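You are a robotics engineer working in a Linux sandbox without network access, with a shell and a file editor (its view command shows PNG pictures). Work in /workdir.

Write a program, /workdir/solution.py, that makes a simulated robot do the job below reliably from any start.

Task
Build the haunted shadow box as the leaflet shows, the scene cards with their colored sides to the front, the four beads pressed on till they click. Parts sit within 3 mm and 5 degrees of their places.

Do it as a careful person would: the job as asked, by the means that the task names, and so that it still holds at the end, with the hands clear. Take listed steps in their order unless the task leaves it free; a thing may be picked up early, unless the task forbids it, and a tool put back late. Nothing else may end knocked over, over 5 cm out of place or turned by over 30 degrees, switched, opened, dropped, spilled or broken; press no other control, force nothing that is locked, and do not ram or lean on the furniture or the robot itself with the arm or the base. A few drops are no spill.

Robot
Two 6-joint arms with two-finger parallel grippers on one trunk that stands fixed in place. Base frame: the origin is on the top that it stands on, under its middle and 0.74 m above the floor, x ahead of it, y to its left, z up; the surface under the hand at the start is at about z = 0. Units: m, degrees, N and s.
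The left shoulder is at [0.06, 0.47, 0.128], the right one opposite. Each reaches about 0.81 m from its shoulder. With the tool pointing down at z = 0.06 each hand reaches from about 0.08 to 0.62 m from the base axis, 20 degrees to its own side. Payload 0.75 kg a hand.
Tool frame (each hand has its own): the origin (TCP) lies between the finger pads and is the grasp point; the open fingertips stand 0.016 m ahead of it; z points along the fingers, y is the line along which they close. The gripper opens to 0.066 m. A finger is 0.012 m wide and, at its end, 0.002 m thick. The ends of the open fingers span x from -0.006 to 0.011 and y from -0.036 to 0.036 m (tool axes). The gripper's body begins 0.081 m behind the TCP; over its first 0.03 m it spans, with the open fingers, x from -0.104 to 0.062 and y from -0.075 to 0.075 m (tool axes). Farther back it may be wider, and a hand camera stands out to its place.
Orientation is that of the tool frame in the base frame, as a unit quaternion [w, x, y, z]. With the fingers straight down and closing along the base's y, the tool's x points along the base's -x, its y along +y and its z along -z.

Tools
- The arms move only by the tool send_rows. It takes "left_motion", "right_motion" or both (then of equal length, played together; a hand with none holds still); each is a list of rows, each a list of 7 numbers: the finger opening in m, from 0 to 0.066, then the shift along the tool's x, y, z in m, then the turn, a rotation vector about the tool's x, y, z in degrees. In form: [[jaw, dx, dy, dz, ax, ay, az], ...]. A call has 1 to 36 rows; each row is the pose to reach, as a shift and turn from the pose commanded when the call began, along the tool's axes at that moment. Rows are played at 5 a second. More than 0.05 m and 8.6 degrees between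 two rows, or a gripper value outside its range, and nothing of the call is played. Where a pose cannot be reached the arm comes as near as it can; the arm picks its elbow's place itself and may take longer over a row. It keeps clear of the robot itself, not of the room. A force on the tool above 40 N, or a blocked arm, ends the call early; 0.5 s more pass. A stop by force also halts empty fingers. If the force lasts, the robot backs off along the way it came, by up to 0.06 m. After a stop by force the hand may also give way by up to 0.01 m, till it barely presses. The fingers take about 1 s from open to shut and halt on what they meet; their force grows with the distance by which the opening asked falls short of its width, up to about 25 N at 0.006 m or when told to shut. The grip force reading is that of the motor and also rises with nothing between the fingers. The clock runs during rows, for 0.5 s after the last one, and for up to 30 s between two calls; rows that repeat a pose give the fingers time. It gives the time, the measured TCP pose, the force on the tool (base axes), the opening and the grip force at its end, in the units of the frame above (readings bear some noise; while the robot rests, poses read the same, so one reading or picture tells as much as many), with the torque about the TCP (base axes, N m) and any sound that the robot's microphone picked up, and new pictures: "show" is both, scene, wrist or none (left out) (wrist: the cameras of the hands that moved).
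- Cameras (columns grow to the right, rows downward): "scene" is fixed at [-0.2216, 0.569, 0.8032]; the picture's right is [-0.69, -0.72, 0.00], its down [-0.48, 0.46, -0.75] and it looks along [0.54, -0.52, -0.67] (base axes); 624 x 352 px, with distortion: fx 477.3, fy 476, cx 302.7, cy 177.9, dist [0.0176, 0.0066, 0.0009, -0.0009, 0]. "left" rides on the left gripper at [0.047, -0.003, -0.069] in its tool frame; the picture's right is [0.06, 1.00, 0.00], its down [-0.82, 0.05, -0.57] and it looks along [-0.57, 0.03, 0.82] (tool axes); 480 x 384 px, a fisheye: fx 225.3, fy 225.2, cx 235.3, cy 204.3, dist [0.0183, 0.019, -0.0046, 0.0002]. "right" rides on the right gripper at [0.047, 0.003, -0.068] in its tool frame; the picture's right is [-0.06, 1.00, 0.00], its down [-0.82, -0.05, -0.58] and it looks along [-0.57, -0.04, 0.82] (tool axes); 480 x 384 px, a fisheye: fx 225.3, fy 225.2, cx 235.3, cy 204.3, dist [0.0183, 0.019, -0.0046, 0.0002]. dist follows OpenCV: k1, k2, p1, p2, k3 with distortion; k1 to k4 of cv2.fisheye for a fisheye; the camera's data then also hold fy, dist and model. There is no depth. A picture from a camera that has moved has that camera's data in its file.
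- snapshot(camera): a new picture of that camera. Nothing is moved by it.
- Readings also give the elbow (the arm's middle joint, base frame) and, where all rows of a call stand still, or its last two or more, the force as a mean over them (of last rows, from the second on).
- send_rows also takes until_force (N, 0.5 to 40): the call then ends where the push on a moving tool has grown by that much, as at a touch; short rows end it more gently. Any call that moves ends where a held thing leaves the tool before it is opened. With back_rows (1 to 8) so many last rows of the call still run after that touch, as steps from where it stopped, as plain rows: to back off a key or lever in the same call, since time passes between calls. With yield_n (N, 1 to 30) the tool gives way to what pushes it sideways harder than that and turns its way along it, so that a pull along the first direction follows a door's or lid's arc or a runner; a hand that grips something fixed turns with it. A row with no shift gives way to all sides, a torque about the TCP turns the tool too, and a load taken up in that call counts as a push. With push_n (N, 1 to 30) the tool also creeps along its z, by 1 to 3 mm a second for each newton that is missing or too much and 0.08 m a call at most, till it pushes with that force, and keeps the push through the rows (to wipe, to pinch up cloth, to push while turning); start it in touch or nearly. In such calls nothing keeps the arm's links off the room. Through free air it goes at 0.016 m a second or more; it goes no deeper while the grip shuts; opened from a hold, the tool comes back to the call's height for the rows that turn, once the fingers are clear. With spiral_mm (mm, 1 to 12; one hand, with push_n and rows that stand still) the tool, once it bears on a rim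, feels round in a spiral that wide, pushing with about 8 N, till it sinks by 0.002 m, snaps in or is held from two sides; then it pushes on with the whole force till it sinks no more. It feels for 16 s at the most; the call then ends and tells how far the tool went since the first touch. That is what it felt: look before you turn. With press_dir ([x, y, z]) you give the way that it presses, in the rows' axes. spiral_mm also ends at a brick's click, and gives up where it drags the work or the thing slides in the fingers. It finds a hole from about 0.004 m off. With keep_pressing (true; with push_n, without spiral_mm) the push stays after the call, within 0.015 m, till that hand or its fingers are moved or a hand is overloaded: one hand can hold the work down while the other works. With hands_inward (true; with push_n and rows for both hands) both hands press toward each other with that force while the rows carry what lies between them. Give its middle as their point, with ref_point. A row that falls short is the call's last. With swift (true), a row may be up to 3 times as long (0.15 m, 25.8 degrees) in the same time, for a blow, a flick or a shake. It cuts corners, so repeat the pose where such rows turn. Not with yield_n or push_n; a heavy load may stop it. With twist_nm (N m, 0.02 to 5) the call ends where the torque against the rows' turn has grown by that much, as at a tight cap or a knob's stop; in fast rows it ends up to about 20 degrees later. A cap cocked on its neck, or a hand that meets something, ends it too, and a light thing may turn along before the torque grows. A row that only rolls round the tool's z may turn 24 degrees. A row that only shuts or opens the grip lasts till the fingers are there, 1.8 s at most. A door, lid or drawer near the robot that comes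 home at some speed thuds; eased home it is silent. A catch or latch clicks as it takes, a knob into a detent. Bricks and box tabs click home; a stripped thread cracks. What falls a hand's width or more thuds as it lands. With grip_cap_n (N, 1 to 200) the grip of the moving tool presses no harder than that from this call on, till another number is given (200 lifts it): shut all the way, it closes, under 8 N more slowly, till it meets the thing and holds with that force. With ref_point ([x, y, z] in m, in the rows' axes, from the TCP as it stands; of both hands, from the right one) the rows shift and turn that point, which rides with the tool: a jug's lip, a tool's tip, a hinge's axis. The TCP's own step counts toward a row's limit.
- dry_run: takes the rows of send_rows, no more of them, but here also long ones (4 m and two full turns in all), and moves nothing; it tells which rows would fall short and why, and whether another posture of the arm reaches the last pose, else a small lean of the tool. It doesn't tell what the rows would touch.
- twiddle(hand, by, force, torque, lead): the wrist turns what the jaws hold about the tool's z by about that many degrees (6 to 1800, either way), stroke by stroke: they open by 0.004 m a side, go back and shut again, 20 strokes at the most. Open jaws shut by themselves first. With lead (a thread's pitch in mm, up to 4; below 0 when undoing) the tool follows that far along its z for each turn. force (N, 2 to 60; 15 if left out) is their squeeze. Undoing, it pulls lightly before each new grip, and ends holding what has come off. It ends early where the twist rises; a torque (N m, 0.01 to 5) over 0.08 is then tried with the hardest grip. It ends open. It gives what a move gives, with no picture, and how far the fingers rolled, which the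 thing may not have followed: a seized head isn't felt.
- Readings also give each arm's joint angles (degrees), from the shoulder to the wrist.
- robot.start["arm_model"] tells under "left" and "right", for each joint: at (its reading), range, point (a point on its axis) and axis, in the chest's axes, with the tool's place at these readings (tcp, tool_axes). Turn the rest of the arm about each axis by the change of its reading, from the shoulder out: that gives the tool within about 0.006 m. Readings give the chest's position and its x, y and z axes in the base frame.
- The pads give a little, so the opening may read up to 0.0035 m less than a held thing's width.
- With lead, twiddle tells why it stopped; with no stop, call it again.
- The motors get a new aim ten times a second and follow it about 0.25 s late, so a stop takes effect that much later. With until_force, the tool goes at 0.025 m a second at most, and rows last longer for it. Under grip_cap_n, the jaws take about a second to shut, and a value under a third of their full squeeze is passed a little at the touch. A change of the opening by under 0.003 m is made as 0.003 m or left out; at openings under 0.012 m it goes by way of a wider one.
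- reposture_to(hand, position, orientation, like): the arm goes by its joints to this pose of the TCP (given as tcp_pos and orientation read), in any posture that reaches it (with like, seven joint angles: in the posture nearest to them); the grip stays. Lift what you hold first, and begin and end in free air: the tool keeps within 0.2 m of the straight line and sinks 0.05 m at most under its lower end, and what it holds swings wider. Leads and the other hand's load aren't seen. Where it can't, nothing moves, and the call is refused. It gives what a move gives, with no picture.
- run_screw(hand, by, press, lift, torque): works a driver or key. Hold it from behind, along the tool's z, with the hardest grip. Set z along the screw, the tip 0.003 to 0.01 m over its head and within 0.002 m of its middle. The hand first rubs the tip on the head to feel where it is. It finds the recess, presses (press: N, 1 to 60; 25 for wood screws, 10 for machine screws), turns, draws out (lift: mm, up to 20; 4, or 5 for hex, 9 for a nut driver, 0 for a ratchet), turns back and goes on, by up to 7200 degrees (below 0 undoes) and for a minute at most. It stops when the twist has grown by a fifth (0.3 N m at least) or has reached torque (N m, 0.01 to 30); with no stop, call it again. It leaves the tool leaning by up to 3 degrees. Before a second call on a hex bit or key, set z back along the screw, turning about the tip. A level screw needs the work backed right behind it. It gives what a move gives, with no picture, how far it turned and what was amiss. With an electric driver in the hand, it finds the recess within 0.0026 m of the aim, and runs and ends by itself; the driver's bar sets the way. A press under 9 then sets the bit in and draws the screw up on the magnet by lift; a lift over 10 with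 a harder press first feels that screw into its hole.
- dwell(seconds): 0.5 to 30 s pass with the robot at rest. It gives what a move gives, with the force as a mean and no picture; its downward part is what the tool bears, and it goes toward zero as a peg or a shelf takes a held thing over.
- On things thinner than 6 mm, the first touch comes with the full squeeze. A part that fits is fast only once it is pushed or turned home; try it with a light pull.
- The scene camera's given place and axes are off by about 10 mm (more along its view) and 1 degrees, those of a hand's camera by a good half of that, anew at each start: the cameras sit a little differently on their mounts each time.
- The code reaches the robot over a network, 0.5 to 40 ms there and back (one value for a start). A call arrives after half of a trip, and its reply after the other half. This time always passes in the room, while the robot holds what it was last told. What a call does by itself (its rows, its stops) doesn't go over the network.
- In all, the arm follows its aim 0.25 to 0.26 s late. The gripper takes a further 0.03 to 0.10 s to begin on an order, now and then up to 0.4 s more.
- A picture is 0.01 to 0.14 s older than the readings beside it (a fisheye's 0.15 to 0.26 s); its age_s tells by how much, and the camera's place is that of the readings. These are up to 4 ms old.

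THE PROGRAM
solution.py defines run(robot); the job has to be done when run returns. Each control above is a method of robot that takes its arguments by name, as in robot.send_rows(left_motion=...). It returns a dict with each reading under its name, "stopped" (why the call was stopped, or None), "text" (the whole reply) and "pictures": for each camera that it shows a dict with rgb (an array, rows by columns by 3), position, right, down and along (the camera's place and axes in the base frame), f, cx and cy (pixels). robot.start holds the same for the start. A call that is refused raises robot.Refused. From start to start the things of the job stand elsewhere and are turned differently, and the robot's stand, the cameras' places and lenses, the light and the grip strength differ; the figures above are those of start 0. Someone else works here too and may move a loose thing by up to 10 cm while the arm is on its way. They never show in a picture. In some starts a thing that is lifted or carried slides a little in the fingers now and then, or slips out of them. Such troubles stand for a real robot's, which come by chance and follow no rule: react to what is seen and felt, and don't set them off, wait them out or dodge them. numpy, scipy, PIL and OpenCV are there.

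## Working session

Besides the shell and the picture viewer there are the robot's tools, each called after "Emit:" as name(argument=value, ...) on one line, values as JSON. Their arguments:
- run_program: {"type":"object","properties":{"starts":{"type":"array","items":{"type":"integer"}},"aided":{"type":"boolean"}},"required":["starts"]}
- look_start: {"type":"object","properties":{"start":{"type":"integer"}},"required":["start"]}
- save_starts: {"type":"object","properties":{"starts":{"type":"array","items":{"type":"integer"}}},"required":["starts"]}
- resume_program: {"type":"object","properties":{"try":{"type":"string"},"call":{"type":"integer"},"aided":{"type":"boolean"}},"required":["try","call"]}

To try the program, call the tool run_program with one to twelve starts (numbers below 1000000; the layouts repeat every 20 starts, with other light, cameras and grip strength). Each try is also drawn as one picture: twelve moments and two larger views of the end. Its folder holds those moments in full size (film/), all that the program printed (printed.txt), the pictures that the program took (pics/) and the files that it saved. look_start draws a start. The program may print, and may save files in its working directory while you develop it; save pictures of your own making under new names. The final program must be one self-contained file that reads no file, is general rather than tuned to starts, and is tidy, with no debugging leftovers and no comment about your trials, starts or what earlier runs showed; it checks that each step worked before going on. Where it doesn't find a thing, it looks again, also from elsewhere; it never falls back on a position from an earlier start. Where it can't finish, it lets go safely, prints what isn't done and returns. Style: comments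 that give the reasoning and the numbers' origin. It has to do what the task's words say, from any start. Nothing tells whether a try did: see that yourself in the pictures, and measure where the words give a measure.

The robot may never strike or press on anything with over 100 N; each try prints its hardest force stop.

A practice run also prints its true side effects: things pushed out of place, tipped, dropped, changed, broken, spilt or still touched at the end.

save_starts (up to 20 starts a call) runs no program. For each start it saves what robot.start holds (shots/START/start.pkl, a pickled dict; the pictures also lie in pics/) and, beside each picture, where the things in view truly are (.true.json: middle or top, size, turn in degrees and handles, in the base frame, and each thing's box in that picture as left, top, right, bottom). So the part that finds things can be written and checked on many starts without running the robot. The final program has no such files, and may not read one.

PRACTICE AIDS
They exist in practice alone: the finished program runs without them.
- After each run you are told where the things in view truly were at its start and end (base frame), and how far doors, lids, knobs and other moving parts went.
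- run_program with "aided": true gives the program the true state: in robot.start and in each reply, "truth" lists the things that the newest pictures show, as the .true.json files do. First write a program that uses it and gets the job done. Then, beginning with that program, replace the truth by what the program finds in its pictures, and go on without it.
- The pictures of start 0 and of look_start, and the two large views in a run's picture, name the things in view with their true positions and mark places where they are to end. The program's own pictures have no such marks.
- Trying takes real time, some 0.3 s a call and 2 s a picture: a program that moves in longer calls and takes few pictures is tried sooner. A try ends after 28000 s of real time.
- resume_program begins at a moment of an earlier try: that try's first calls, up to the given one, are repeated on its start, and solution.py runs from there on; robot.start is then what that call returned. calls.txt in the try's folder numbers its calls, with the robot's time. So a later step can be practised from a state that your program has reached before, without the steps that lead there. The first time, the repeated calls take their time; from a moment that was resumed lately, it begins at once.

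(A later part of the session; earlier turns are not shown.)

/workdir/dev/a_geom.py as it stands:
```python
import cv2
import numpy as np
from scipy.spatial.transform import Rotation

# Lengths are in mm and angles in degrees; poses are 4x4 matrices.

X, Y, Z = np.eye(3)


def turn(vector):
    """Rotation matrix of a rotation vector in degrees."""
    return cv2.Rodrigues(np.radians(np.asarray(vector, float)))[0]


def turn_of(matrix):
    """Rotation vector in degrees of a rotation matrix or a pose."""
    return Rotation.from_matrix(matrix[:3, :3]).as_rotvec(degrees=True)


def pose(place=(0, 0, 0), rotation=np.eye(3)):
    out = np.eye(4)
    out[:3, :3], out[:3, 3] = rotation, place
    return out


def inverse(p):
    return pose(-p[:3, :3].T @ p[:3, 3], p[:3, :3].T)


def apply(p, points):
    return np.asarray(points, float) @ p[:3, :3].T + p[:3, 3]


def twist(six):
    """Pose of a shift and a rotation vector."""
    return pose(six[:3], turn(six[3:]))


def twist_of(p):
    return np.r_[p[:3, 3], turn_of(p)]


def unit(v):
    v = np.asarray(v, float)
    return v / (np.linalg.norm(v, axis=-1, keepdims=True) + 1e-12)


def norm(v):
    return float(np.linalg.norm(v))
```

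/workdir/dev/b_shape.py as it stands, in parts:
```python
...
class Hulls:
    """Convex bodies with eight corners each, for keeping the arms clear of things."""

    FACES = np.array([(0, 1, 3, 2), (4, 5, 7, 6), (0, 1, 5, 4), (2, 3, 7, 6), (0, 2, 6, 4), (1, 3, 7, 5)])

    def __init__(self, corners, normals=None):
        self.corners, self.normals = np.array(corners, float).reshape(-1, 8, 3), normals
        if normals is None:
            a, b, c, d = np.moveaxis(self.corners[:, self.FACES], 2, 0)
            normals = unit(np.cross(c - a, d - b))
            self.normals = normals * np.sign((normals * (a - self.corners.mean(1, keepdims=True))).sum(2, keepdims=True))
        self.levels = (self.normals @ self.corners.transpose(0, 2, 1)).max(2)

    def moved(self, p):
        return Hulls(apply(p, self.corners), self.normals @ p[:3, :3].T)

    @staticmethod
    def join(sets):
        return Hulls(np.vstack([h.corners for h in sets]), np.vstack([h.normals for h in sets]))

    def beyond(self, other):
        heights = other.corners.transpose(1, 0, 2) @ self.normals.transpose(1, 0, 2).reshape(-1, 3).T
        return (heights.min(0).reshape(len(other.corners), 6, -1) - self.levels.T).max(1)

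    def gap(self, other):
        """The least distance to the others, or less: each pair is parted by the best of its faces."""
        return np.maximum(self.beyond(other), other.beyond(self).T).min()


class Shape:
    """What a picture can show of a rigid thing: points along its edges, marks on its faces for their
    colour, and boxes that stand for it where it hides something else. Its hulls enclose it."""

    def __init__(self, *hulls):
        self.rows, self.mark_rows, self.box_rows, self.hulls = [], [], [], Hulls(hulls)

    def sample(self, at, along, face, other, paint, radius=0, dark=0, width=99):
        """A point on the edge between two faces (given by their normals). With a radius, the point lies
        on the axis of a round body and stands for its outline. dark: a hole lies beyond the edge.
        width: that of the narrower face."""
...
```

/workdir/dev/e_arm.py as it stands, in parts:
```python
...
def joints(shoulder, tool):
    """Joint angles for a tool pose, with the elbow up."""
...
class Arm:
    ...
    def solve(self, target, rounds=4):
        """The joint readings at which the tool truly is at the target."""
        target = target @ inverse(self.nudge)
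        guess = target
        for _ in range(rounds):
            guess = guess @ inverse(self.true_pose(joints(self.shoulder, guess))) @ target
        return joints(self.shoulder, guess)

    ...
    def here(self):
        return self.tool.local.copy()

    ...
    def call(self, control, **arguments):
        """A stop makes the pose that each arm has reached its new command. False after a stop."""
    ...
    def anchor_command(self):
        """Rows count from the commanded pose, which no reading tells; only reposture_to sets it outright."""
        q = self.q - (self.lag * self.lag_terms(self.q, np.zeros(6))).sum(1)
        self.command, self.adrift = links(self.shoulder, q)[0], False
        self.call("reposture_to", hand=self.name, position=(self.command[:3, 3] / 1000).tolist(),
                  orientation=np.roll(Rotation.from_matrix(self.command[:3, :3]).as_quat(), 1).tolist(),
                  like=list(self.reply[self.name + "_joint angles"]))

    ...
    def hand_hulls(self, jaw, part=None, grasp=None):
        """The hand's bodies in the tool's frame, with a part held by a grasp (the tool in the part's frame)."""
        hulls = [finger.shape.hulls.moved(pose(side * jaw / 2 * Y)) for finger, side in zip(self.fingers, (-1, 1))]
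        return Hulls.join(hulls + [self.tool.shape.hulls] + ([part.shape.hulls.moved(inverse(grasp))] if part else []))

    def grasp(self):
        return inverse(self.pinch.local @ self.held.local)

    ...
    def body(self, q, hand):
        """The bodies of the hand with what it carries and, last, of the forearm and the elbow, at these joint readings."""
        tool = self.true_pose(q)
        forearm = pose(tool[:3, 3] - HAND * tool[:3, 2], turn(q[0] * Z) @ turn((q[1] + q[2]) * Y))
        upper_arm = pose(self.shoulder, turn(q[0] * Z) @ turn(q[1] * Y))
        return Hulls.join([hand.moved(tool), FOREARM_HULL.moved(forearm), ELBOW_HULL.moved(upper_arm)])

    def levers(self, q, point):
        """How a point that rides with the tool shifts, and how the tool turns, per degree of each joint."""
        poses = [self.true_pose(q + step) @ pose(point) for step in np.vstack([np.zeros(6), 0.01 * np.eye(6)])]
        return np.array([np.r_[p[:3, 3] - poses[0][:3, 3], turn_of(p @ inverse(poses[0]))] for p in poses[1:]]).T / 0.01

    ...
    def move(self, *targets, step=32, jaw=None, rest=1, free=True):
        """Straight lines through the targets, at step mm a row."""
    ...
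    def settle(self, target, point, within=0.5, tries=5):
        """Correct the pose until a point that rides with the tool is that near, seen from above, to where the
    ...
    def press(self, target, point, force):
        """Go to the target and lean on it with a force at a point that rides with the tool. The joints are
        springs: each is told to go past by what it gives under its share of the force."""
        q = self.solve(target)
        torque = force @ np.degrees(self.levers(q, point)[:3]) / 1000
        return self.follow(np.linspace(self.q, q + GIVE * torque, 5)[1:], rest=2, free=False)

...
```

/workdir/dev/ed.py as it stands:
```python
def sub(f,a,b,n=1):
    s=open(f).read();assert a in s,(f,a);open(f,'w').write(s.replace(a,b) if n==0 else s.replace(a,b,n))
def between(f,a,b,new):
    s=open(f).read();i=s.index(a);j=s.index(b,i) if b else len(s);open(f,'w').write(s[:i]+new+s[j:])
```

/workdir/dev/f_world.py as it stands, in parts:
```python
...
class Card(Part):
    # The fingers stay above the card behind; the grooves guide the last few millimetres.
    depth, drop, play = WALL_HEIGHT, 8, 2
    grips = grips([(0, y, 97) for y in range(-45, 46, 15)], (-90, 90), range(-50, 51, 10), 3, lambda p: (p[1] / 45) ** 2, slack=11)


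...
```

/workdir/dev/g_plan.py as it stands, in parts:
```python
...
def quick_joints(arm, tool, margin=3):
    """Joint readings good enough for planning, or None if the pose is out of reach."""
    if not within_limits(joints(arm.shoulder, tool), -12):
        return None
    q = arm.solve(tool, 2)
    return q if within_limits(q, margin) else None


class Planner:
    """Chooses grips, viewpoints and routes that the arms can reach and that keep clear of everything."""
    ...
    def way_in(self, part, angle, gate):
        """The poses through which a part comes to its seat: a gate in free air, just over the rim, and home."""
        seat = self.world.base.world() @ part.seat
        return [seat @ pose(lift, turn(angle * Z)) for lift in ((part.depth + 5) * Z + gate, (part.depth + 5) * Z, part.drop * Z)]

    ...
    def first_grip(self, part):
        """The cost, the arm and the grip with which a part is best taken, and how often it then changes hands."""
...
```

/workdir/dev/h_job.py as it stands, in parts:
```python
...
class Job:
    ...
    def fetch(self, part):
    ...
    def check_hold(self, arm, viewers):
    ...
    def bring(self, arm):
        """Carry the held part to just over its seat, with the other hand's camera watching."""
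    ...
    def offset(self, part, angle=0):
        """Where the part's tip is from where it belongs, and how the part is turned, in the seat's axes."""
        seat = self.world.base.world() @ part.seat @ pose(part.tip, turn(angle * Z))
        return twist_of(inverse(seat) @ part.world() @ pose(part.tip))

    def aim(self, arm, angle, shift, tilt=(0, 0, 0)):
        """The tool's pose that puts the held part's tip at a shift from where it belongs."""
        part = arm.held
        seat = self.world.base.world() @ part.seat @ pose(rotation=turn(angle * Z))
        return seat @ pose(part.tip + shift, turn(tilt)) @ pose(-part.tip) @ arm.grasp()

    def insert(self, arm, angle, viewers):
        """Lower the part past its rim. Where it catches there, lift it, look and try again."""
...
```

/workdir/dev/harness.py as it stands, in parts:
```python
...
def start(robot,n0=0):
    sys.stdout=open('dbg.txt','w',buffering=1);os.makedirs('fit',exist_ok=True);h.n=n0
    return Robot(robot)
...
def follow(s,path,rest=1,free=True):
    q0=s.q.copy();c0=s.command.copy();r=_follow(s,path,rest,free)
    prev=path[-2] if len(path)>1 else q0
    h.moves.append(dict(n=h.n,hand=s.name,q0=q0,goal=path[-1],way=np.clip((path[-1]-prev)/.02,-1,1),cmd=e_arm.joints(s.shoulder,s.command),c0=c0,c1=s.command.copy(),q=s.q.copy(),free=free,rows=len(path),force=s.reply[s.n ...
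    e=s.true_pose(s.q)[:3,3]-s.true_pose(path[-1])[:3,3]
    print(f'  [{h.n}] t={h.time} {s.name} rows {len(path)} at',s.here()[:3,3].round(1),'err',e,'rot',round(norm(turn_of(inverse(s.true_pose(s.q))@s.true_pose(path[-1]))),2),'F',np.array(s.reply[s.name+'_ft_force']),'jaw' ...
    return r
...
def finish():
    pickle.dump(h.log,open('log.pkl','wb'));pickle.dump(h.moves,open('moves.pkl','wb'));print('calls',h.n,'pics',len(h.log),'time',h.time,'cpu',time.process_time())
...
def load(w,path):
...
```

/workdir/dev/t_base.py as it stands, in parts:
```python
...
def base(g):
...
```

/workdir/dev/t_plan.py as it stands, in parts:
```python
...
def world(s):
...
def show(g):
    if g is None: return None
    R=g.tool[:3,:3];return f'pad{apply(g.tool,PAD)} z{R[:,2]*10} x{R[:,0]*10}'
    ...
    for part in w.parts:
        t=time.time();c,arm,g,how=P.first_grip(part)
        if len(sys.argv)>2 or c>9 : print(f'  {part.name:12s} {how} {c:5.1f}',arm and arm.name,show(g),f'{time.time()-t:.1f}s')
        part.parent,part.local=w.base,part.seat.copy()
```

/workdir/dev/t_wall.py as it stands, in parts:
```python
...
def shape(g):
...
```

```bash
cd /workdir; for s in 3 4; do echo start $s; grep -v "^  \[\|^      " runs/013_start$s/dbg.txt | tail -22; done; grep -h checkpoint runs/013_start1/dbg.txt | tr '\n' ';'
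```

```text
start 3
checkpoint 2 call 87
===== wall
grip wall 12.9 14 33.3
grip wall 12.9 14 32.5
hover [ 0.14 -0.62 17.34 -0.16  0.13 -0.07]
probe [-1.29 -2.36 14.25 -0.76  0.52  0.13]
hover [ 1.14  0.15 19.29  0.18 -0.47  0.09]
probe [-1.38 -0.77 13.18 -0.1   0.07 -0.04]
hover [ 0.    0.07 16.99 -0.1   0.01 -0.15]
probe [-2.89 -2.02 13.76 -0.65  0.69 -0.03]
hover [-0.75 -0.53 17.34 -0.08  0.03 -0.11]
probe [-2.6  -1.   13.78 -0.13  0.69  0.14]
Traceback (most recent call last):
  File "solution.py", line 7, in run
    try: job(robot)
  File "solution.py", line 26, in job
    J.insert(arm,angle,viewers)
    ~~~~~~~~^^^^^^^^^^^^^^^^^^^
  File "/workdir/dev/h_job.py", line 187, in insert
    raise Setback(f"the {part.name} does not go in")
h_job.Setback: the wall does not go in
calls 155 pics 49 time 208.3 cpu 16.53882372
start 4
end [-0.74 -1.11  0.03  0.57 -0.42  0.  ]
checkpoint 1 call 56
===== candle
grip candle 34.0 36 27.8
hover [-0.6  -2.94 28.73 -1.34  0.2  -0.03]
probe [-1.57 -5.68 30.94 -3.94  0.69  0.22]
hover [-1.14 -1.86 28.3  -1.17  0.25 -0.12]
probe [-2.1  -6.41 30.6  -3.81  0.77 -0.07]
hover [-1.22 -1.44 28.28 -0.83  0.21 -0.04]
probe [-1.26 -5.67 30.33 -3.61  0.55  0.17]
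hover [-1.43 -1.23 28.12 -0.78  0.33  0.01]
probe [-2.22 -6.45 30.31 -3.43  0.8   0.12]
Traceback (most recent call last):
  File "solution.py", line 7, in run
    try: job(robot)
  File "solution.py", line 26, in job
    J.insert(arm,angle,viewers)
    ~~~~~~~~^^^^^^^^^^^^^^^^^^^
  File "/workdir/dev/h_job.py", line 187, in insert
    raise Setback(f"the {part.name} does not go in")
h_job.Setback: the candle does not go in
calls 116 pics 36 time 164.8 cpu 10.884371057
checkpoint 0 call 26;checkpoint 1 call 56;checkpoint 2 call 80;checkpoint 3 call 131;checkpoint 4 call 162;checkpoint 5 call 189;checkpoint 6 call 223;checkpoint 7 call 256;checkpoint 8 call 283;checkpoint 9 call 311;checkpoint 10 call 337;checkpoint 11 call 366;checkpoint 12 call 397;checkpoint 13 call 429;checkpoint 14 call 460;checkpoint 15 call 500;checkpoint 16 call 531;checkpoint 17 call 562;
```

```bash
cd /workdir/dev && python3 - <<'E'
from ed import *
sub('f_world.py','depth, drop, play = WALL_HEIGHT, 8, 2','depth, drop, play = WALL_HEIGHT, 11, 2')
sub('t_plan.py',"        t=time.time();c,arm,g,how=P.first_grip(part)\n        if len(sys.argv)>2 or c>9 : print(f'  {part.name:12s} {how} {c:5.1f}',arm and arm.name,show(g),f'{time.time()-t:.1f}s')",
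"        if len(sys.argv)<3 or any(k in part.name for k in sys.argv[2].split(',')):\n          t=time.time();c,arm,g,how=P.first_grip(part)\n          if len(sys.argv)>2 or c>10.5 : print(f'  {part.name:12s} {how} {c:5.1f}',arm and arm.name,show(g),f'{time.time()-t:.1f}s',flush=True)")
E
(OMP_NUM_THREADS=1 python3 t_plan.py "[4,9]" candle,card > /tmp/p1.txt &  OMP_NUM_THREADS=1 python3 t_plan.py "[12,18]" candle,card > /tmp/p2.txt; wait); cat /tmp/p1.txt /tmp/p2.txt
```

```text
start 4 [382. -24.  11.]
  candle       0   2.4 right pad[ 0.  0. 20.] z[ 0.7 -4.  -9.1] x[ 1.6 -9.   4.1] 1.4s
  candle       0   6.0 right pad[ 0.  0. 20.] z[ 0.5 -0.9 -9.9] x[-5.   8.6 -1. ] 1.7s
  blue card    0   1.8 left pad[ 0. 15. 97.] z[ 0.  -6.4 -7.7] x[-0.   7.7 -6.4] 0.9s
  purple card  0   8.5 left pad[ 0. 45. 97.] z[-0.  -3.4 -9.4] x[-0.  -9.4  3.4] 1.0s
  black card   0   7.4 left pad[ 0. 45. 97.] z[-0.  -3.4 -9.4] x[-0.  -9.4  3.4] 0.9s
  green card   0   7.1 left pad[ 0. 45. 97.] z[-0.  -3.4 -9.4] x[-0.  -9.4  3.4] 1.1s
  white card   0   7.1 left pad[ 0. 45. 97.] z[-0.  -3.4 -9.4] x[-0.  -9.4  3.4] 1.0s
start 9 [353. -37.   0.]
  candle       0   2.3 right pad[ 0.  0. 20.] z[ 0.7 -4.  -9.1] x[-1.6  9.  -4.1] 1.6s
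  candle       0   2.1 right pad[ 0.  0. 20.] z[-0.2 -1.  -9.9] x[ 1.7  9.8 -1. ] 2.3s
  blue card    0   2.0 left pad[ 0. 15. 97.] z[ 0.  -6.4 -7.7] x[-0.   7.7 -6.4] 0.9s
  purple card  1  11.5 left pad[ 0. 15. 97.] z[-0.  -5.  -8.7] x[-0.  -8.7  5. ] 8.0s
  black card   0   7.7 left pad[ 0. 45. 97.] z[-0.  -3.4 -9.4] x[-0.  -9.4  3.4] 0.9s
  green card   0   7.2 left pad[ 0. 45. 97.] z[-0.  -3.4 -9.4] x[-0.  -9.4  3.4] 1.2s
  white card   0   7.0 left pad[ 0. 45. 97.] z[-0.  -3.4 -9.4] x[-0.  -9.4  3.4] 1.0s
start 12 [343. -45. -12.]
  candle       0   1.9 right pad[ 0.  0. 20.] z[-2.1  0.  -9.8] x[-9.8  0.   2.1] 2.0s
  candle       0   1.2 right pad[ 0.  0. 20.] z[  0.   0. -10.] x[ 5.  -8.7  0. ] 2.6s
  blue card    0   3.1 left pad[ 0. 15. 97.] z[ 0.  -7.7 -6.4] x[-0.   6.4 -7.7] 0.9s
  purple card  1  11.2 left pad[ 0. 15. 97.] z[-0.  -5.  -8.7] x[-0.  -8.7  5. ] 7.3s
  black card   1  11.2 left pad[ 0. 15. 97.] z[-0.  -5.  -8.7] x[-0.  -8.7  5. ] 7.4s
  green card   0   8.1 left pad[ 0. 45. 97.] z[-0.  -3.4 -9.4] x[-0.  -9.4  3.4] 1.1s
  white card   0   7.1 left pad[ 0. 45. 97.] z[-0.  -3.4 -9.4] x[-0.  -9.4  3.4] 0.9s
start 18 [370. -64.   4.]
  candle       0   2.0 right pad[ 0.  0. 20.] z[-2.1  0.  -9.8] x[-9.8  0.   2.1] 1.5s
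  candle       0   1.4 right pad[ 0.  0. 20.] z[  0.   0. -10.] x[ 5.  -8.7  0. ] 2.1s
  blue card    0   2.9 left pad[ 0. 30. 97.] z[ 0.  -6.4 -7.7] x[-0.   7.7 -6.4] 0.8s
  purple card  1  11.4 left pad[ 0. 15. 97.] z[-0.  -5.  -8.7] x[-0.  -8.7  5. ] 8.1s
  black card   1  11.2 left pad[ 0. 15. 97.] z[-0.  -5.  -8.7] x[-0.  -8.7  5. ] 7.7s
  green card   1  11.0 left pad[ 0. 15. 97.] z[-0.  -6.4 -7.7] x[-0.  -7.7  6.4] 8.3s
  white card   0   9.2 left pad[ 0. 45. 97.] z[-0.  -3.4 -9.4] x[-0.  -9.4  3.4] 1.3s
```

```bash
cd /workdir/dev && cat > t_why.py <<'E'
from t_plan import *
w=world(int(sys.argv[1]));P=Planner(w)
for part in w.parts:
    if part.name.startswith(sys.argv[2]): break
    part.parent,part.local=w.base,part.seat.copy()
arm=w.left
names=['f0a','f0b','f1a','f1b']+[f'palm{k}' for k in range(len(arm.tool.shape.hulls.corners))]+['fore','elbow']
def why(tools,g):
    out=[]
    for t in tools:
        q=quick_joints(arm,t)
        if q is None: out.append('unreach'+str(joints(arm.shoulder,t).round()));continue
        b=arm.body(q,arm.hand_hulls(g.jaw));best=(99,)
        for n in w.boards+w.parts:
            if n is part: continue
            h=n.shape.hulls.moved(n.world());G=np.maximum(b.beyond(h),h.beyond(b).T);i,j=np.unravel_index(G.argmin(),G.shape)
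            best=min(best,(round(G.min(),1),names[j],n.name,int(i)))
        out.append(str(best))
    return out
for g in part.grips:
    p=apply(g.tool,PAD)
    if abs(p[1]-15)>1 or g.tool[1,2]>-0.3: continue
    t=part.world()@g.tool
    print(show(g));print('   pick',why([t],g),'seat',why([p@g.tool for p in P.way_in(part,0,part.gates[0])[::2]],g))
E
python3 t_why.py 9 purple
```

```text
pad[ 0. 15. 97.] z[ 0.  -3.4 -9.4] x[-0.   9.4 -3.4]
   pick ["(np.float64(17.9), 'f1a', 'white card', 0)"] seat ['unreach[-53.  47.  11. -12. 105.  32.]', "(np.float64(-1.9), 'f1a', 'blue card', 0)"]
pad[ 0. 15. 97.] z[ 0.  -5.  -8.7] x[-0.   8.7 -5. ]
   pick ["(np.float64(14.2), 'f1a', 'white card', 0)"] seat ['(99,)', "(np.float64(-5.8), 'f1a', 'blue card', 0)"]
pad[ 0. 15. 97.] z[ 0.  -6.4 -7.7] x[-0.   7.7 -6.4]
   pick ["(np.float64(11.1), 'f1a', 'white card', 0)"] seat ['(99,)', "(np.float64(-7.3), 'f1a', 'blue card', 0)"]
pad[ 0. 15. 97.] z[ 0.  -7.7 -6.4] x[-0.   6.4 -7.7]
   pick ["(np.float64(8.6), 'f1a', 'white card', 0)"] seat ['(99,)', "(np.float64(-7.3), 'f1a', 'blue card', 0)"]
pad[ 0. 15. 97.] z[-0.  -7.7 -6.4] x[-0.  -6.4  7.7]
   pick ["(np.float64(8.6), 'f0a', 'white card', 0)"] seat ['(99,)', "(np.float64(-7.4), 'f0a', 'blue card', 0)"]
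pad[ 0. 15. 97.] z[-0.  -6.4 -7.7] x[-0.  -7.7  6.4]
   pick ["(np.float64(11.1), 'f0a', 'white card', 0)"] seat ['(99,)', "(np.float64(-7.4), 'f0a', 'blue card', 0)"]
pad[ 0. 15. 97.] z[-0.  -5.  -8.7] x[-0.  -8.7  5. ]
   pick ["(np.float64(14.2), 'f0a', 'white card', 0)"] seat ['(99,)', "(np.float64(-5.8), 'f0a', 'blue card', 0)"]
pad[ 0. 15. 97.] z[-0.  -3.4 -9.4] x[-0.  -9.4  3.4]
   pick ["(np.float64(17.9), 'f0a', 'white card', 0)"] seat ['unreach[ -53.   47.   11.  -12.  105. -148.]', "(np.float64(-1.9), 'f0a', 'blue card', 0)"]
```

```bash
cd /workdir/dev && python3 - <<'E'
from ed import *
sub('b_shape.py','''(0, 2, 6, 4), (1, 3, 7, 5)])
''','''(0, 2, 6, 4), (1, 3, 7, 5)])
    EDGES = np.array([(0, 1), (0, 2), (0, 4), (1, 5), (2, 6), (3, 7)])  # the other six run alike
''')
between('b_shape.py','    def gap(self','class Shape','''    def gap(self, other):
        """The least distance to the others, or less. Each pair is parted by the best of its faces and, if it
        is close, of the planes along an edge of each."""
        gaps = np.maximum(self.beyond(other), other.beyond(self).T)
        i, j = np.nonzero(gaps < 10)
        if len(i) and gaps.min() > -20:
            a, b = self.corners[i], other.corners[j]
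            edges = [c[:, self.EDGES[:, 1]] - c[:, self.EDGES[:, 0]] for c in (a, b)]
            axes = unit(np.cross(edges[0][:, :, None], edges[1][:, None]).reshape(len(i), -1, 3))
            a, b = a @ axes.transpose(0, 2, 1), b @ axes.transpose(0, 2, 1)
            gaps[i, j] = np.maximum(gaps[i, j], np.maximum(a.min(1) - b.max(1), b.min(1) - a.max(1)).max(1))
        return gaps.min()


''')
E
(OMP_NUM_THREADS=1 python3 t_plan.py "[4,9]" "" > /tmp/p1.txt &  OMP_NUM_THREADS=1 python3 t_plan.py "[13,18]" "" > /tmp/p2.txt; wait); cat /tmp/p1.txt /tmp/p2.txt
```

```text
start 4 [382. -24.  11.]
start 13 [287. -34.  -3.]Traceback (most recent call last):
  File "/workdir/dev/t_plan.py", line 22, in <module>
    t=time.time();c,arm,g,how=P.first_grip(part)
                              ~~~~~~~~~~~~^^^^^^
  File "/workdir/dev/g_plan.py", line 132, in first_grip
    picks = sorted(((grip.cost + self.pick_strain(arm, part, grip), arm, grip)
                    for arm in self.world.arms for grip in part.grips + part.spare_grips), key=lambda p: p[0])
  File "/workdir/dev/g_plan.py", line 132, in <genexpr>
    picks = sorted(((grip.cost + self.pick_strain(arm, part, grip), arm, grip)
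                                 ~~~~~~~~~~~~~~~~^^^^^^^^^^^^^^^^^
  File "/workdir/dev/g_plan.py", line 55, in pick_strain
    return self.strain(arm, tools, arm.hand_hulls(grip.jaw), self.obstacles(part))
           ~~~~~~~~~~~^^^^^^^^^^^^^^^^^^^^^^^^^^^^^^^^^^^^^^^^^^^^^^^^^^^^^^^^^^^^
  File "/workdir/dev/g_plan.py", line 41, in strain
    gap = min(arm.body(q, hand).gap(obstacles) for q in qs)
  File "/workdir/dev/g_plan.py", line 41, in <genexpr>
    gap = min(arm.body(q, hand).gap(obstacles) for q in qs)
              ~~~~~~~~~~~~~~~~~~~~~^^^^^^^^^^^
  File "/workdir/dev/b_shape.py", line 41, in gap
    a, b = self.corners[i], other.corners[j]
           ~~~~~~~~~~~~^^^
IndexError: index 27 is out of bounds for axis 0 with size 12
Traceback (most recent call last):
  File "/workdir/dev/t_plan.py", line 22, in <module>
    t=time.time();c,arm,g,how=P.first_grip(part)
                              ~~~~~~~~~~~~^^^^^^
  File "/workdir/dev/g_plan.py", line 132, in first_grip
    picks = sorted(((grip.cost + self.pick_strain(arm, part, grip), arm, grip)
  File "/workdir/dev/g_plan.py", line 132, in <genexpr>
    picks = sorted(((grip.cost + self.pick_strain(arm, part, grip), arm, grip)
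                                 ~~~~~~~~~~~~~~~~^^^^^^^^^^^^^^^^^
  File "/workdir/dev/g_plan.py", line 55, in pick_strain
    return self.strain(arm, tools, arm.hand_hulls(grip.jaw), self.obstacles(part))
           ~~~~~~~~~~~^^^^^^^^^^^^^^^^^^^^^^^^^^^^^^^^^^^^^^^^^^^^^^^^^^^^^^^^^^^^
  File "/workdir/dev/g_plan.py", line 41, in strain
    gap = min(arm.body(q, hand).gap(obstacles) for q in qs)
  File "/workdir/dev/g_plan.py", line 41, in <genexpr>
    gap = min(arm.body(q, hand).gap(obstacles) for q in qs)
              ~~~~~~~~~~~~~~~~~~~~~^^^^^^^^^^^
  File "/workdir/dev/b_shape.py", line 41, in gap
    a, b = self.corners[i], other.corners[j]
           ~~~~~~~~~~~~^^^
IndexError: index 27 is out of bounds for axis 0 with size 12
```

```bash
cd /workdir/dev && python3 - <<'E'
from ed import *
sub('b_shape.py','a, b = self.corners[i], other.corners[j]','a, b = other.corners[i], self.corners[j]')
sub('b_shape.py','.reshape(len(i), -1, 3))','.reshape(len(i), -1, 3) + 1e-4)')
E
(OMP_NUM_THREADS=1 python3 t_plan.py "[4,9]" "" > /tmp/p1.txt &  OMP_NUM_THREADS=1 python3 t_plan.py "[13,18]" "" > /tmp/p2.txt; wait); cat /tmp/p1.txt /tmp/p2.txt
```

```text
start 4 [382. -24.  11.]
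  candle       0   2.4 right pad[ 0.  0. 20.] z[ 0.7 -4.  -9.1] x[-1.6  9.  -4.1] 1.3s
  candle       0   6.0 right pad[ 0.  0. 20.] z[ 0.5 -0.9 -9.9] x[-5.   8.6 -1. ] 1.6s
  wall         1  10.1 left pad[-30.   0.  88.] z[ 2.6 -0.  -9.7] x[ 9.7 -0.   2.6] 1.7s
  wall         0   0.7 left pad[-10.   0.  88.] z[  0.   0. -10.] x[-10.   0.   0.] 0.4s
  blue card    0   1.8 left pad[ 0.  0. 97.] z[-0.  -6.4 -7.7] x[-0.  -7.7  6.4] 0.9s
  purple card  0   2.8 left pad[ 0. 30. 97.] z[ 0.  -5.  -8.7] x[-0.   8.7 -5. ] 0.9s
  black card   0   2.6 left pad[ 0. 15. 97.] z[ 0.  -5.  -8.7] x[-0.   8.7 -5. ] 0.8s
  green card   0   2.3 left pad[ 0. 15. 97.] z[ 0.  -5.  -8.7] x[-0.   8.7 -5. ] 1.1s
  white card   0   2.2 left pad[ 0. 15. 97.] z[ 0.  -5.  -8.7] x[-0.   8.7 -5. ] 0.9s
  roof         0   1.2 right pad[ 0.  0. 15.] z[-0.   3.1 -9.5] x[-0.   9.5  3.1] 0.3s
  bead         0   8.4 right pad[ 0.  0. 10.] z[ 3.2 -5.6 -7.7] x[-3.8  6.6 -6.4] 1.0s
  bead         0   4.3 right pad[ 0.  0. 10.] z[ 0.4 -2.5 -9.7] x[-1.7  9.5 -2.6] 0.9s
  bead         0   4.8 right pad[ 0.  0. 10.] z[-2.4 -0.9 -9.7] x[-9.1 -3.3  2.6] 1.0s
  bead         0   2.5 right pad[ 0.  0. 10.] z[  0.   0. -10.] x[-9.4 -3.4  0. ] 1.0s
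  pumpkin      0   3.7 right pad[ 0.  0. 14.] z[ 4.1  0.  -9.1] x[-9.1  0.  -4.1] 0.3s
  ghost        0   3.9 right pad[ 0.  0. 25.] z[ 4.1 -0.  -9.1] x[ 9.1 -0.   4.1] 0.4s
  cat          0   2.9 right pad[ 0.  0. 30.] z[ 2.8 -0.  -9.6] x[ 9.6 -0.   2.8] 0.4s
  bat          0   2.0 right pad[ 0.  0. 14.] z[-0.   5.  -8.7] x[-0.   8.7  5. ] 0.2s
start 9 [353. -37.   0.]
  candle       0   2.0 right pad[ 0.  0. 20.] z[-0.5 -3.  -9.5] x[ 1.7  9.4 -3.1] 1.6s
  candle       0   1.8 right pad[ 0.  0. 20.] z[-1.   0.  -9.9] x[-9.9  0.   1. ] 2.3s
  wall         1  10.1 left pad[-30.   0.  88.] z[ 2.6 -0.  -9.7] x[ 9.7 -0.   2.6] 1.9s
  wall         0   0.7 left pad[10.  0. 88.] z[ 2.6  0.  -9.7] x[-9.7  0.  -2.6] 0.4s
  blue card    0   2.0 left pad[ 0.  0. 97.] z[-0.  -6.4 -7.7] x[-0.  -7.7  6.4] 1.0s
  purple card  0   3.1 left pad[ 0. 30. 97.] z[ 0.  -5.  -8.7] x[-0.   8.7 -5. ] 1.0s
  black card   0   2.7 left pad[ 0. 30. 97.] z[ 0.  -5.  -8.7] x[-0.   8.7 -5. ] 0.9s
  green card   0   2.4 left pad[ 0. 15. 97.] z[ 0.  -5.  -8.7] x[-0.   8.7 -5. ] 1.2s
  white card   0   2.2 left pad[ 0. 15. 97.] z[ 0.  -5.  -8.7] x[-0.   8.7 -5. ] 1.0s
  roof         0   0.9 right pad[ 0.  0. 15.] z[-0.   1.6 -9.9] x[-0.   9.9  1.6] 0.3s
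  bead         0   7.1 right pad[ 0.  0. 10.] z[ 3.6 -3.  -8.8] x[-6.8  5.7 -4.7] 1.1s
  bead         0   2.6 right pad[ 0.  0. 10.] z[  0.   0. -10.] x[-5.  -8.7  0. ] 1.0s
  bead         0   4.6 right pad[ 0.  0. 10.] z[-2.4 -0.9 -9.7] x[-9.1 -3.3  2.6] 0.9s
  bead         0   2.7 right pad[ 0.  0. 10.] z[  0.   0. -10.] x[-7.7 -6.4  0. ] 1.0s
  pumpkin      0   3.9 right pad[ 0.  0. 14.] z[ 4.1  0.  -9.1] x[-9.1  0.  -4.1] 0.4s
  ghost        0   5.4 right pad[ 0.  0. 25.] z[ 2.8 -0.  -9.6] x[ 9.6 -0.   2.8] 0.4s
  cat          0   2.9 right pad[ 0.  0. 30.] z[ 2.8 -0.  -9.6] x[ 9.6 -0.   2.8] 0.4s
  bat          0   1.6 right pad[ 0.  0. 14.] z[-0.   2.6 -9.7] x[-0.   9.7  2.6] 0.2s
start 13 [287. -34.  -3.]
  candle       0   1.6 right pad[ 0.  0. 20.] z[-2.  -0.7 -9.8] x[-9.2 -3.3  2.1] 2.2s
  candle       0   1.1 right pad[ 0.  0. 20.] z[  0.   0. -10.] x[-10.   0.   0.] 2.6s
  wall         1  10.1 left pad[-30.   0.  88.] z[ 2.6 -0.  -9.7] x[ 9.7 -0.   2.6] 2.7s
  wall         0   0.5 left pad[-10.   0.  88.] z[  0.   0. -10.] x[-10.   0.   0.] 0.4s
  blue card    0   1.4 left pad[ 0. 15. 97.] z[-0.  -5.  -8.7] x[-0.  -8.7  5. ] 0.9s
  purple card  0   2.3 left pad[ 0. 30. 97.] z[-0.  -3.4 -9.4] x[-0.  -9.4  3.4] 1.0s
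  black card   0   1.9 left pad[ 0. 15. 97.] z[-0.  -3.4 -9.4] x[-0.  -9.4  3.4] 0.9s
  green card   0   1.8 left pad[ 0. 15. 97.] z[-0.  -3.4 -9.4] x[-0.  -9.4  3.4] 1.1s
  white card   0   1.7 left pad[ 0. 15. 97.] z[ 0.  -3.4 -9.4] x[-0.   9.4 -3.4] 1.0s
  roof         0   0.8 right pad[ 0.  0. 15.] z[ 0.   1.6 -9.9] x[-0.  -9.9 -1.6] 0.3s
  bead         0   6.5 right pad[ 0.  0. 10.] z[-4.4  1.6 -8.8] x[ 8.3 -3.  -4.7] 1.1s
  bead         0   2.5 right pad[ 0.  0. 10.] z[  0.   0. -10.] x[-5.  -8.7  0. ] 1.1s
  bead         0   4.4 right pad[ 0.  0. 10.] z[ 0.4 -2.5 -9.7] x[-1.7  9.5 -2.6] 1.0s
  bead         0   2.7 right pad[ 0.  0. 10.] z[  0.   0. -10.] x[-7.7 -6.4  0. ] 1.1s
  pumpkin      2  18.6 right pad[ 0.  0. 14.] z[  0.   0. -10.] x[-0. 10.  0.] 1.5s
  ghost        0   5.4 right pad[ 0.  0. 25.] z[ 2.8 -0.  -9.6] x[ 9.6 -0.   2.8] 0.4s
  cat          0   2.9 right pad[ 0.  0. 30.] z[ 2.8 -0.  -9.6] x[ 9.6 -0.   2.8] 0.4s
  bat          0   1.4 right pad[ 0.  0. 14.] z[  0.   0. -10.] x[-0. 10.  0.] 0.2s
start 18 [370. -64.   4.]
  candle       0   1.9 right pad[ 0.  0. 20.] z[-0.5 -3.  -9.5] x[ 1.7  9.4 -3.1] 1.7s
  candle       0   1.4 right pad[ 0.  0. 20.] z[  0.   0. -10.] x[ 5.  -8.7  0. ] 2.3s
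  wall         1  10.0 left pad[-30.   0.  88.] z[ 2.6 -0.  -9.7] x[ 9.7 -0.   2.6] 1.9s
  wall         0   0.8 left pad[-10.   0.  88.] z[ 2.6  0.  -9.7] x[-9.7  0.  -2.6] 0.4s
  blue card    0   2.5 left pad[ 0.  0. 97.] z[ 0.  -7.7 -6.4] x[-0.   6.4 -7.7] 0.9s
  purple card  0   4.1 left pad[ 0. 30. 97.] z[ 0.  -6.4 -7.7] x[-0.   7.7 -6.4] 0.9s
  black card   0   3.7 left pad[ 0. 45. 97.] z[-0.  -5.  -8.7] x[-0.  -8.7  5. ] 0.8s
  green card   0   3.2 left pad[ 0. 30. 97.] z[-0.  -5.  -8.7] x[-0.  -8.7  5. ] 1.1s
  white card   0   2.8 left pad[ 0. 30. 97.] z[ 0.  -5.  -8.7] x[-0.   8.7 -5. ] 0.9s
  roof         0   0.8 right pad[ 0.  0. 15.] z[-0.   1.6 -9.9] x[-0.   9.9  1.6] 0.3s
  bead         0   6.7 right pad[ 0.  0. 10.] z[-4.4  1.6 -8.8] x[ 8.3 -3.  -4.7] 1.0s
  bead         0   2.6 right pad[ 0.  0. 10.] z[  0.   0. -10.] x[-7.7 -6.4  0. ] 0.9s
  bead         0   4.3 right pad[ 0.  0. 10.] z[-2.   1.7 -9.7] x[ 7.4 -6.2 -2.6] 0.9s
  bead         0   2.5 right pad[ 0.  0. 10.] z[  0.   0. -10.] x[-10.   0.   0.] 1.0s
  pumpkin      0   4.0 right pad[ 0.  0. 14.] z[ 5.3  0.  -8.5] x[-8.5  0.  -5.3] 0.3s
  ghost        0   4.0 right pad[ 0.  0. 25.] z[ 4.1 -0.  -9.1] x[ 9.1 -0.   4.1] 0.3s
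  cat          0   2.9 right pad[ 0.  0. 30.] z[ 2.8 -0.  -9.6] x[ 9.6 -0.   2.8] 0.4s
  bat          0   1.3 right pad[ 0.  0. 14.] z[-0.   2.6 -9.7] x[-0.   9.7  2.6] 0.2s
```

```bash
cd /workdir && cat > solution.py <<'E'
import sys; sys.path.insert(0,'/workdir/dev')
import harness,traceback,pickle,os
from h_job import *
RESUME='/workdir/runs/013_start3/cp_2.pkl'
def run(robot):
    robot=harness.start(robot)
    try: job(robot)
    except Exception: traceback.print_exc(file=sys.stdout)
    harness.finish()
def job(robot):
    J=Job(robot);w=J.world
    harness.load(w,RESUME)
    part=w.parts[2]
    arm=J.fetch(part);angle,viewers=J.bring(arm)
    rng=np.random.default_rng(1)
    for trial in range(16):
        tip=apply(inverse(arm.grasp()),part.tip)
        corner=np.array([(1,1,0),(-1,-1,0),(1,-1,0),(-1,1,0)][trial%4],float)
        bias=np.r_[rng.uniform(-.7,.7,2),0]*(trial>3)
        tilt=np.cross(Z,corner)*[4,1.5,0]
        axes=(w.base.world()@part.seat)[:3,:3]
        inset=1.5
        arm.settle(J.aim(arm,angle,(part.depth+4)*Z-inset*corner+bias,tilt),tip,within=.7,tries=4);print('trial',trial,corner,bias,'hover',J.offset(part,angle))
        arm.press(J.aim(arm,angle,(part.depth-.5)*Z-inset*corner+bias,tilt),tip,-3*Z);print('   touch',J.offset(part,angle),arm.reply[arm.name+'_ft_force'])
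        for side in (1.5,3):
            arm.press(J.aim(arm,angle,(part.depth-1)*Z+bias,tilt),tip,axes@(side*corner-5*Z));print('   slide',side,J.offset(part,angle),arm.reply[arm.name+'_ft_force'])
            if J.offset(part,angle)[2]<part.depth-2: break
        if J.offset(part,angle)[2]<part.depth-2:
            arm.press(J.aim(arm,angle,(part.depth-6)*Z+bias),tip,-2*Z);print('   IN',J.offset(part,angle))
        arm.move(J.aim(arm,angle,(part.depth+5)*Z),step=4,free=False)
        if trial%2: J.check_hold(arm,viewers)
E
```

```text
(no output)
```

Emit:
resume_program(try="013_start3", call=87)

```text
start 3: the program ran to its end; ended at 343 s after 162 calls; force stops 0; side effects: shadow wall0 is still touched; picture: runs/014_start3/film.png
truly, at the start (base frame, m): shadow box base middle [0.292, -0.031, 0.073], turned -82.0 degrees; grooved wall middle [0.261, 0.33, 0.067], turned -90.0 degrees; grooved wall middle [0.385, 0.33, 0.067], turned -90.0 degrees; white scene card middle [0.371, 0.195, 0.059], turned -90.0 degrees; green scene card middle [0.231, 0.195, 0.059], turned -90.0 degrees; black scene card middle [0.415, 0.195, 0.059], turned -90.0 degrees; purple scene card middle [0.323, 0.195, 0.059], turned -90.0 degrees; blue scene card middle [0.277, 0.195, 0.059], turned -90.0 degrees; battery candle middle [0.336, -0.4, 0.041], turned -93.0 degrees; battery candle middle [0.404, -0.403, 0.041], turned -93.0 degrees; shadow box roof middle [0.369, -0.265, 0.032], turned -93.0 degrees; ghost figure middle [0.268, -0.322, 0.032], turned -93.0 degrees; pumpkin figure middle [0.274, -0.196, 0.03], turned -93.0 degrees; cat figure middle [0.271, -0.258, 0.034], turned -93.0 degrees; bat figure middle [0.265, -0.389, 0.027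], turned -93.0 degrees; cap bead middle [0.223, -0.202, 0.028], turned 87.0 degrees
truly, at the end (base frame, m): shadow box base middle [0.291, -0.032, 0.073], turned -82.0 degrees; grooved wall middle [0.302, -0.111, 0.088], turned 98.0 degrees; grooved wall middle [0.385, 0.33, 0.067], turned -90.0 degrees; white scene card middle [0.371, 0.195, 0.059], turned -90.0 degrees; green scene card middle [0.231, 0.195, 0.059], turned -90.0 degrees; black scene card middle [0.415, 0.195, 0.059], turned -90.0 degrees; purple scene card middle [0.323, 0.195, 0.059], turned -90.0 degrees; blue scene card middle [0.277, 0.195, 0.059], turned -90.0 degrees; battery candle middle [0.365, 0.011, 0.03], turned 107.0 degrees; battery candle middle [0.373, -0.054, 0.03], turned -173.0 degrees; shadow box roof middle [0.369, -0.265, 0.032], turned -93.0 degrees; ghost figure middle [0.268, -0.322, 0.032], turned -93.0 degrees; pumpkin figure middle [0.274, -0.196, 0.03], turned -93.0 degrees; cat figure middle [0.271, -0.258, 0.034], turned -93.0 degrees; bat figure middle [0.265, -0.389, 0.027], turned -93.0 degrees; cap bead middle [0.223, -0.202, 0.028], turned 87.0 degrees
```

```bash
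cd /workdir; grep -v "^  \[\|^      " runs/014_start3/dbg.txt | tail -90
```

```text
grip wall 12.9 14 33.0
grip wall 12.9 14 33.4
trial 0 [1. 1. 0.] [0. 0. 0.] hover [-1.28 -1.74 18.4  -4.15  1.68 -0.27]
   touch [-0.25 -2.   14.27 -4.43  1.45 -0.09] [-1.3, -1.7, 6.7]
   slide 1.5 [-0.41 -0.7  13.77 -4.17  1.64 -0.1 ] [1.6, 2.3, 9.5]
   slide 3 [-0.32  0.69 14.02 -3.93  1.6  -0.2 ] [0.7, 3.8, 9.3]
trial 1 [-1. -1.  0.] [-0.  0.  0.] hover [ 1.21  1.15 17.55  3.86 -1.4   0.06]
   touch [ 2.21  1.44 13.09  3.82 -1.62 -0.13] [-0.5, 0.2, 7.0]
   slide 1.5 [ 0.67 -0.35 12.89  3.84 -1.8   0.16] [-2.2, -5.7, 5.2]
   slide 3 [-0.88 -1.72 12.73  3.91 -1.58  0.32] [-1.3, -4.2, 5.3]
trial 2 [ 1. -1.  0.] [-0. -0.  0.] hover [-1.1   1.38 16.89  3.83  1.25  0.11]
   touch [0.26 1.13 9.22 4.01 1.04 0.05] [0.7, 1.9, 2.0]
   slide 1.5 [ 0.28  0.96  7.8   3.94  0.98 -0.09] [1.9, -4.8, 0.4]
   IN [ 0.18  0.42  5.57 -0.11 -0.26 -0.39]
trial 3 [-1.  1.  0.] [ 0. -0.  0.] hover [ 2.02 -1.78 17.67 -3.74 -1.59 -0.07]
   touch [ 2.02 -2.19 13.97 -4.21 -1.37  0.25] [-2.7, -1.7, 6.2]
   slide 1.5 [ 1.14 -0.25 13.71 -3.51 -1.06  0.62] [-1.5, 2.0, 7.7]
   slide 3 [ 1.28  3.49 10.97 -3.02 -1.28  0.04] [-0.4, 4.5, 3.6]
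   IN [ 1.06  2.82  3.72  0.23 -0.43 -0.37]
trial 4 [1. 1. 0.] [ 0.07 -0.66  0.  ] hover [-1.71 -2.02 18.66 -4.09  1.54 -0.26]
   touch [-1.37 -2.08 13.77 -4.24  1.55 -0.12] [-0.1, 0.0, 6.5]
   slide 1.5 [-1.07 -1.38 13.57 -3.97  1.74  0.06] [1.6, 2.9, 9.8]
   slide 3 [-0.58 -0.49 13.64 -3.98  1.64 -0.11] [1.6, 4.4, 8.7]
trial 5 [-1. -1.  0.] [0.35 0.05 0.  ] hover [ 2.3   1.64 15.88  3.8  -1.68  0.14]
   touch [ 2.55  1.37 12.98  3.66 -1.54 -0.06] [0.0, -1.9, 4.1]
   slide 1.5 [ 0.63 -0.88 12.68  3.75 -1.67  0.25] [-2.2, -5.2, 5.6]
   slide 3 [-1.02 -1.53 11.84  3.8  -1.34  0.26] [0.0, -6.4, 1.7]
   IN [-1.02 -0.78  9.16 -0.21  0.23 -0.03]
trial 6 [ 1. -1.  0.] [-0.24  0.4   0.  ] hover [-1.31  1.56 16.8   3.44  1.58 -0.24]
   touch [ 0.31  1.71 10.13  4.    1.15  0.24] [0.5, 1.3, 1.8]
   slide 1.5 [ 0.51  1.36  9.06  3.91  0.94 -0.13] [1.4, -3.6, 1.5]
   IN [ 0.5   1.16  6.01 -0.06 -0.38 -0.3 ]
trial 7 [-1.  1.  0.] [-0.28 -0.07  0.  ] hover [ 1.7  -2.02 17.93 -4.28 -1.38 -0.24]
   touch [ 2.27 -1.36 14.1  -4.2  -1.41 -0.03] [-2.9, -2.3, 6.4]
   slide 1.5 [ 1.44 -0.52 13.97 -3.75 -1.22  0.47] [-1.9, 1.2, 8.1]
   slide 3 [ 0.96  2.58 11.36 -3.22 -1.25  0.19] [0.3, 4.1, 3.7]
   IN [ 1.04  2.44  4.41  0.19 -0.34 -0.1 ]
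trial 8 [1. 1. 0.] [-0.51 -0.14  0.  ] hover [-1.58 -2.13 17.61 -4.49  1.52 -0.04]
   touch [-0.75 -2.9  14.08 -4.59  1.43 -0.02] [-1.1, -1.5, 7.6]
   slide 1.5 [-0.5  -2.02 14.06 -4.38  1.48 -0.07] [0.6, 2.7, 9.4]
   slide 3 [-0.69  0.16 13.9  -4.03  1.52 -0.34] [0.9, 2.7, 10.7]
trial 9 [-1. -1.  0.] [-0.42 -0.33  0.  ] hover [ 1.92  1.25 15.96  3.57 -1.77 -0.02]
   touch [ 1.59  1.24 13.3   3.71 -1.51 -0.12] [-1.2, -2.3, 7.1]
   slide 1.5 [-0.53 -1.34 12.81  3.79 -1.55 -0.11] [-3.2, -5.0, 5.3]
   slide 3 [-1.63 -1.11  9.32  3.91 -1.55  0.14] [-0.5, -2.1, 3.8]
   IN [-1.34 -0.71  6.7  -0.19  0.01 -0.16]
trial 10 [ 1. -1.  0.] [ 0.35 -0.31  0.  ] hover [-1.51  0.39 17.49  3.78  1.55  0.09]
   touch [ 0.4   0.78 10.26  3.77  1.12 -0.05] [1.5, 1.3, 2.3]
   slide 1.5 [ 0.66  0.21  8.13  4.23  0.83 -0.05] [2.1, -2.9, 2.4]
   IN [ 0.76 -0.    6.42 -0.09 -0.17  0.05]
trial 11 [-1.  1.  0.] [-0.02  0.67  0.  ] hover [ 0.87 -0.22 19.36 -4.05 -1.32 -0.06]
   touch [ 2.05 -0.04 13.49 -4.02 -1.59 -0.01] [-1.8, -1.0, 6.3]
   slide 1.5 [ 1.04  1.28 12.14 -3.52 -1.45  0.29] [0.4, 4.8, 4.5]
   slide 3 [ 0.9   2.05 11.43 -3.58 -1.43 -0.02] [0.2, 4.4, 2.6]
   IN [ 0.75  2.47  5.6   0.12 -0.18 -0.13]
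trial 12 [1. 1. 0.] [0.65 0.31 0.  ] hover [-0.83 -1.84 16.51 -4.12  1.47 -0.01]
   touch [-0.93 -2.92 14.46 -4.41  1.49  0.17] [-0.6, 1.2, 7.7]
   slide 1.5 [-0.72 -1.93 14.29 -4.47  1.69 -0.42] [1.5, 3.4, 10.3]
   slide 3 [-0.61 -0.31 14.06 -4.32  1.67 -0.52] [2.3, 5.0, 10.0]
trial 13 [-1. -1.  0.] [ 0.06 -0.31  0.  ] hover [ 0.59  0.99 16.91  3.81 -1.41  0.13]
   touch [ 1.7   1.37 13.46  3.66 -1.51 -0.18] [-0.8, -0.7, 6.8]
   slide 1.5 [-0.49 -1.43 13.19  3.84 -1.55 -0.09] [-1.8, -4.5, 4.2]
   slide 3 [-1.27 -2.49 12.82  3.77 -1.37  0.17] [-0.7, -2.8, 6.5]
trial 14 [ 1. -1.  0.] [-0.48  0.66  0.  ] hover [-1.89  2.25 16.65  3.8   1.31  0.02]
   touch [-1.66  1.37 13.42  3.8   1.6   0.04] [-0.4, 0.5, 6.3]
   slide 1.5 [-1.27 -0.23 13.39  3.93  1.42  0.04] [0.7, -5.6, 6.5]
   slide 3 [-1.21 -1.08 13.18  3.77  1.46  0.12] [0.0, -1.9, 11.5]
trial 15 [-1.  1.  0.] [ 0.02 -0.54  0.  ] hover [ 1.96 -2.57 17.83 -4.11 -1.4  -0.1 ]
   touch [ 0.6  -0.57 10.35 -4.03 -1.62 -0.37] [1.1, 0.7, 1.4]
   slide 1.5 [ 1.32  1.41  8.82 -3.42 -1.86 -0.04] [0.0, 4.8, 0.1]
   IN [ 1.29  1.99  4.96  0.57 -0.39 -0.07]
calls 249 pics 23 time 343.2 cpu 7.752203884
```

```bash
cd /workdir && cat > solution.py <<'E'
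import sys; sys.path.insert(0,'/workdir/dev')
import harness,traceback,pickle,os
from h_job import *
RESUME='/workdir/runs/013_start3/cp_2.pkl'
def run(robot):
    robot=harness.start(robot)
    try: job(robot)
    except Exception: traceback.print_exc(file=sys.stdout)
    harness.finish()
def job(robot):
    J=Job(robot);w=J.world
    harness.load(w,RESUME)
    part=w.parts[2]
    arm=J.fetch(part);angle,viewers=J.bring(arm)
    rng=np.random.default_rng(1)
    F=lambda:arm.reply[arm.name+'_ft_force']
    for trial in range(32):
        tip=apply(inverse(arm.grasp()),part.tip)
        corner=np.array([(1,1,0),(-1,-1,0),(1,-1,0),(-1,1,0)][trial%4],float)
        bias=np.r_[rng.uniform(-.8,.8,2),0]
        axes=(w.base.world()@part.seat)[:3,:3]
        aim=lambda z,s=0,t=(0,0,0):J.aim(arm,angle,(part.depth+z)*Z+s*corner+bias,t)
        if trial<12:
            tilt=np.cross(Z,corner)*[6,1.5,0]
            arm.settle(aim(3.5,-1.8,tilt),tip,within=.7,tries=4);print('B trial',trial,corner,bias,'hover',J.offset(part,angle))
            arm.move(aim(-.7,-1.8,tilt),step=2,free=False);print('   touch',J.offset(part,angle),F())
            arm.move(aim(-1.2,4.5,tilt),step=2,free=False);print('   slide',J.offset(part,angle),F())
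            arm.move(aim(-3.5,4,tilt),step=2,free=False);print('   sink',J.offset(part,angle),F())
            if J.offset(part,angle)[2]<part.depth-2:
                arm.move(aim(-7),step=2,free=False);print('   IN',J.offset(part,angle),F())
        elif trial<22:
            arm.settle(aim(3),tip,within=.5,tries=4);print('C trial',trial,bias,'hover',J.offset(part,angle))
            arm.move(aim(-2),step=2,free=False);print('   touch',J.offset(part,angle),F())
            q=arm.solve(aim(-2));L=arm.levers(q,tip)[[0,1,5],3:]
            for r in (2,3.5):
                if J.offset(part,angle)[2]<part.depth-1.5: break
                path=[q+np.r_[0,0,0,np.linalg.solve(L,[r*np.cos(a),r*np.sin(a),0])] for a in np.arange(10)*np.pi/4]+[q]
                arm.follow(path,free=False);print('   circle',r,J.offset(part,angle),F())
            arm.move(aim(-5),step=2,free=False);print('   IN' if J.offset(part,angle)[2]<part.depth-3 else '   out',J.offset(part,angle),F())
        else:
            arm.settle(aim(2.5),tip,within=.5,tries=4);print('A trial',trial,bias,'hover',J.offset(part,angle))
            t=harness.h.time
            arm.call('send_rows',**{arm.name+'_motion':[[0,0,0,0,0,0,0]]*2},push_n=6,spiral_mm=3,press_dir=(-arm.here()[2,:3]).tolist())
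            print('   spiral',round(harness.h.time-t,1),J.offset(part,angle),F(),[l for l in arm.reply['text'].split('\n') if not l.startswith(('left_','right_','chest','time'))])
            up=arm.here()[2,:3]*(part.depth+6-J.offset(part,angle)[2])/1000
            arm.call('send_rows',**{arm.name+'_motion':[[0,*(up*k/4).tolist(),0,0,0] for k in (1,2,3,4,4)]});print('   up',J.offset(part,angle))
            arm.anchor_command()
        arm.move(aim(5),step=4,free=False)
        if trial%2: J.check_hold(arm,viewers)
E
```

```text
(no output)
```

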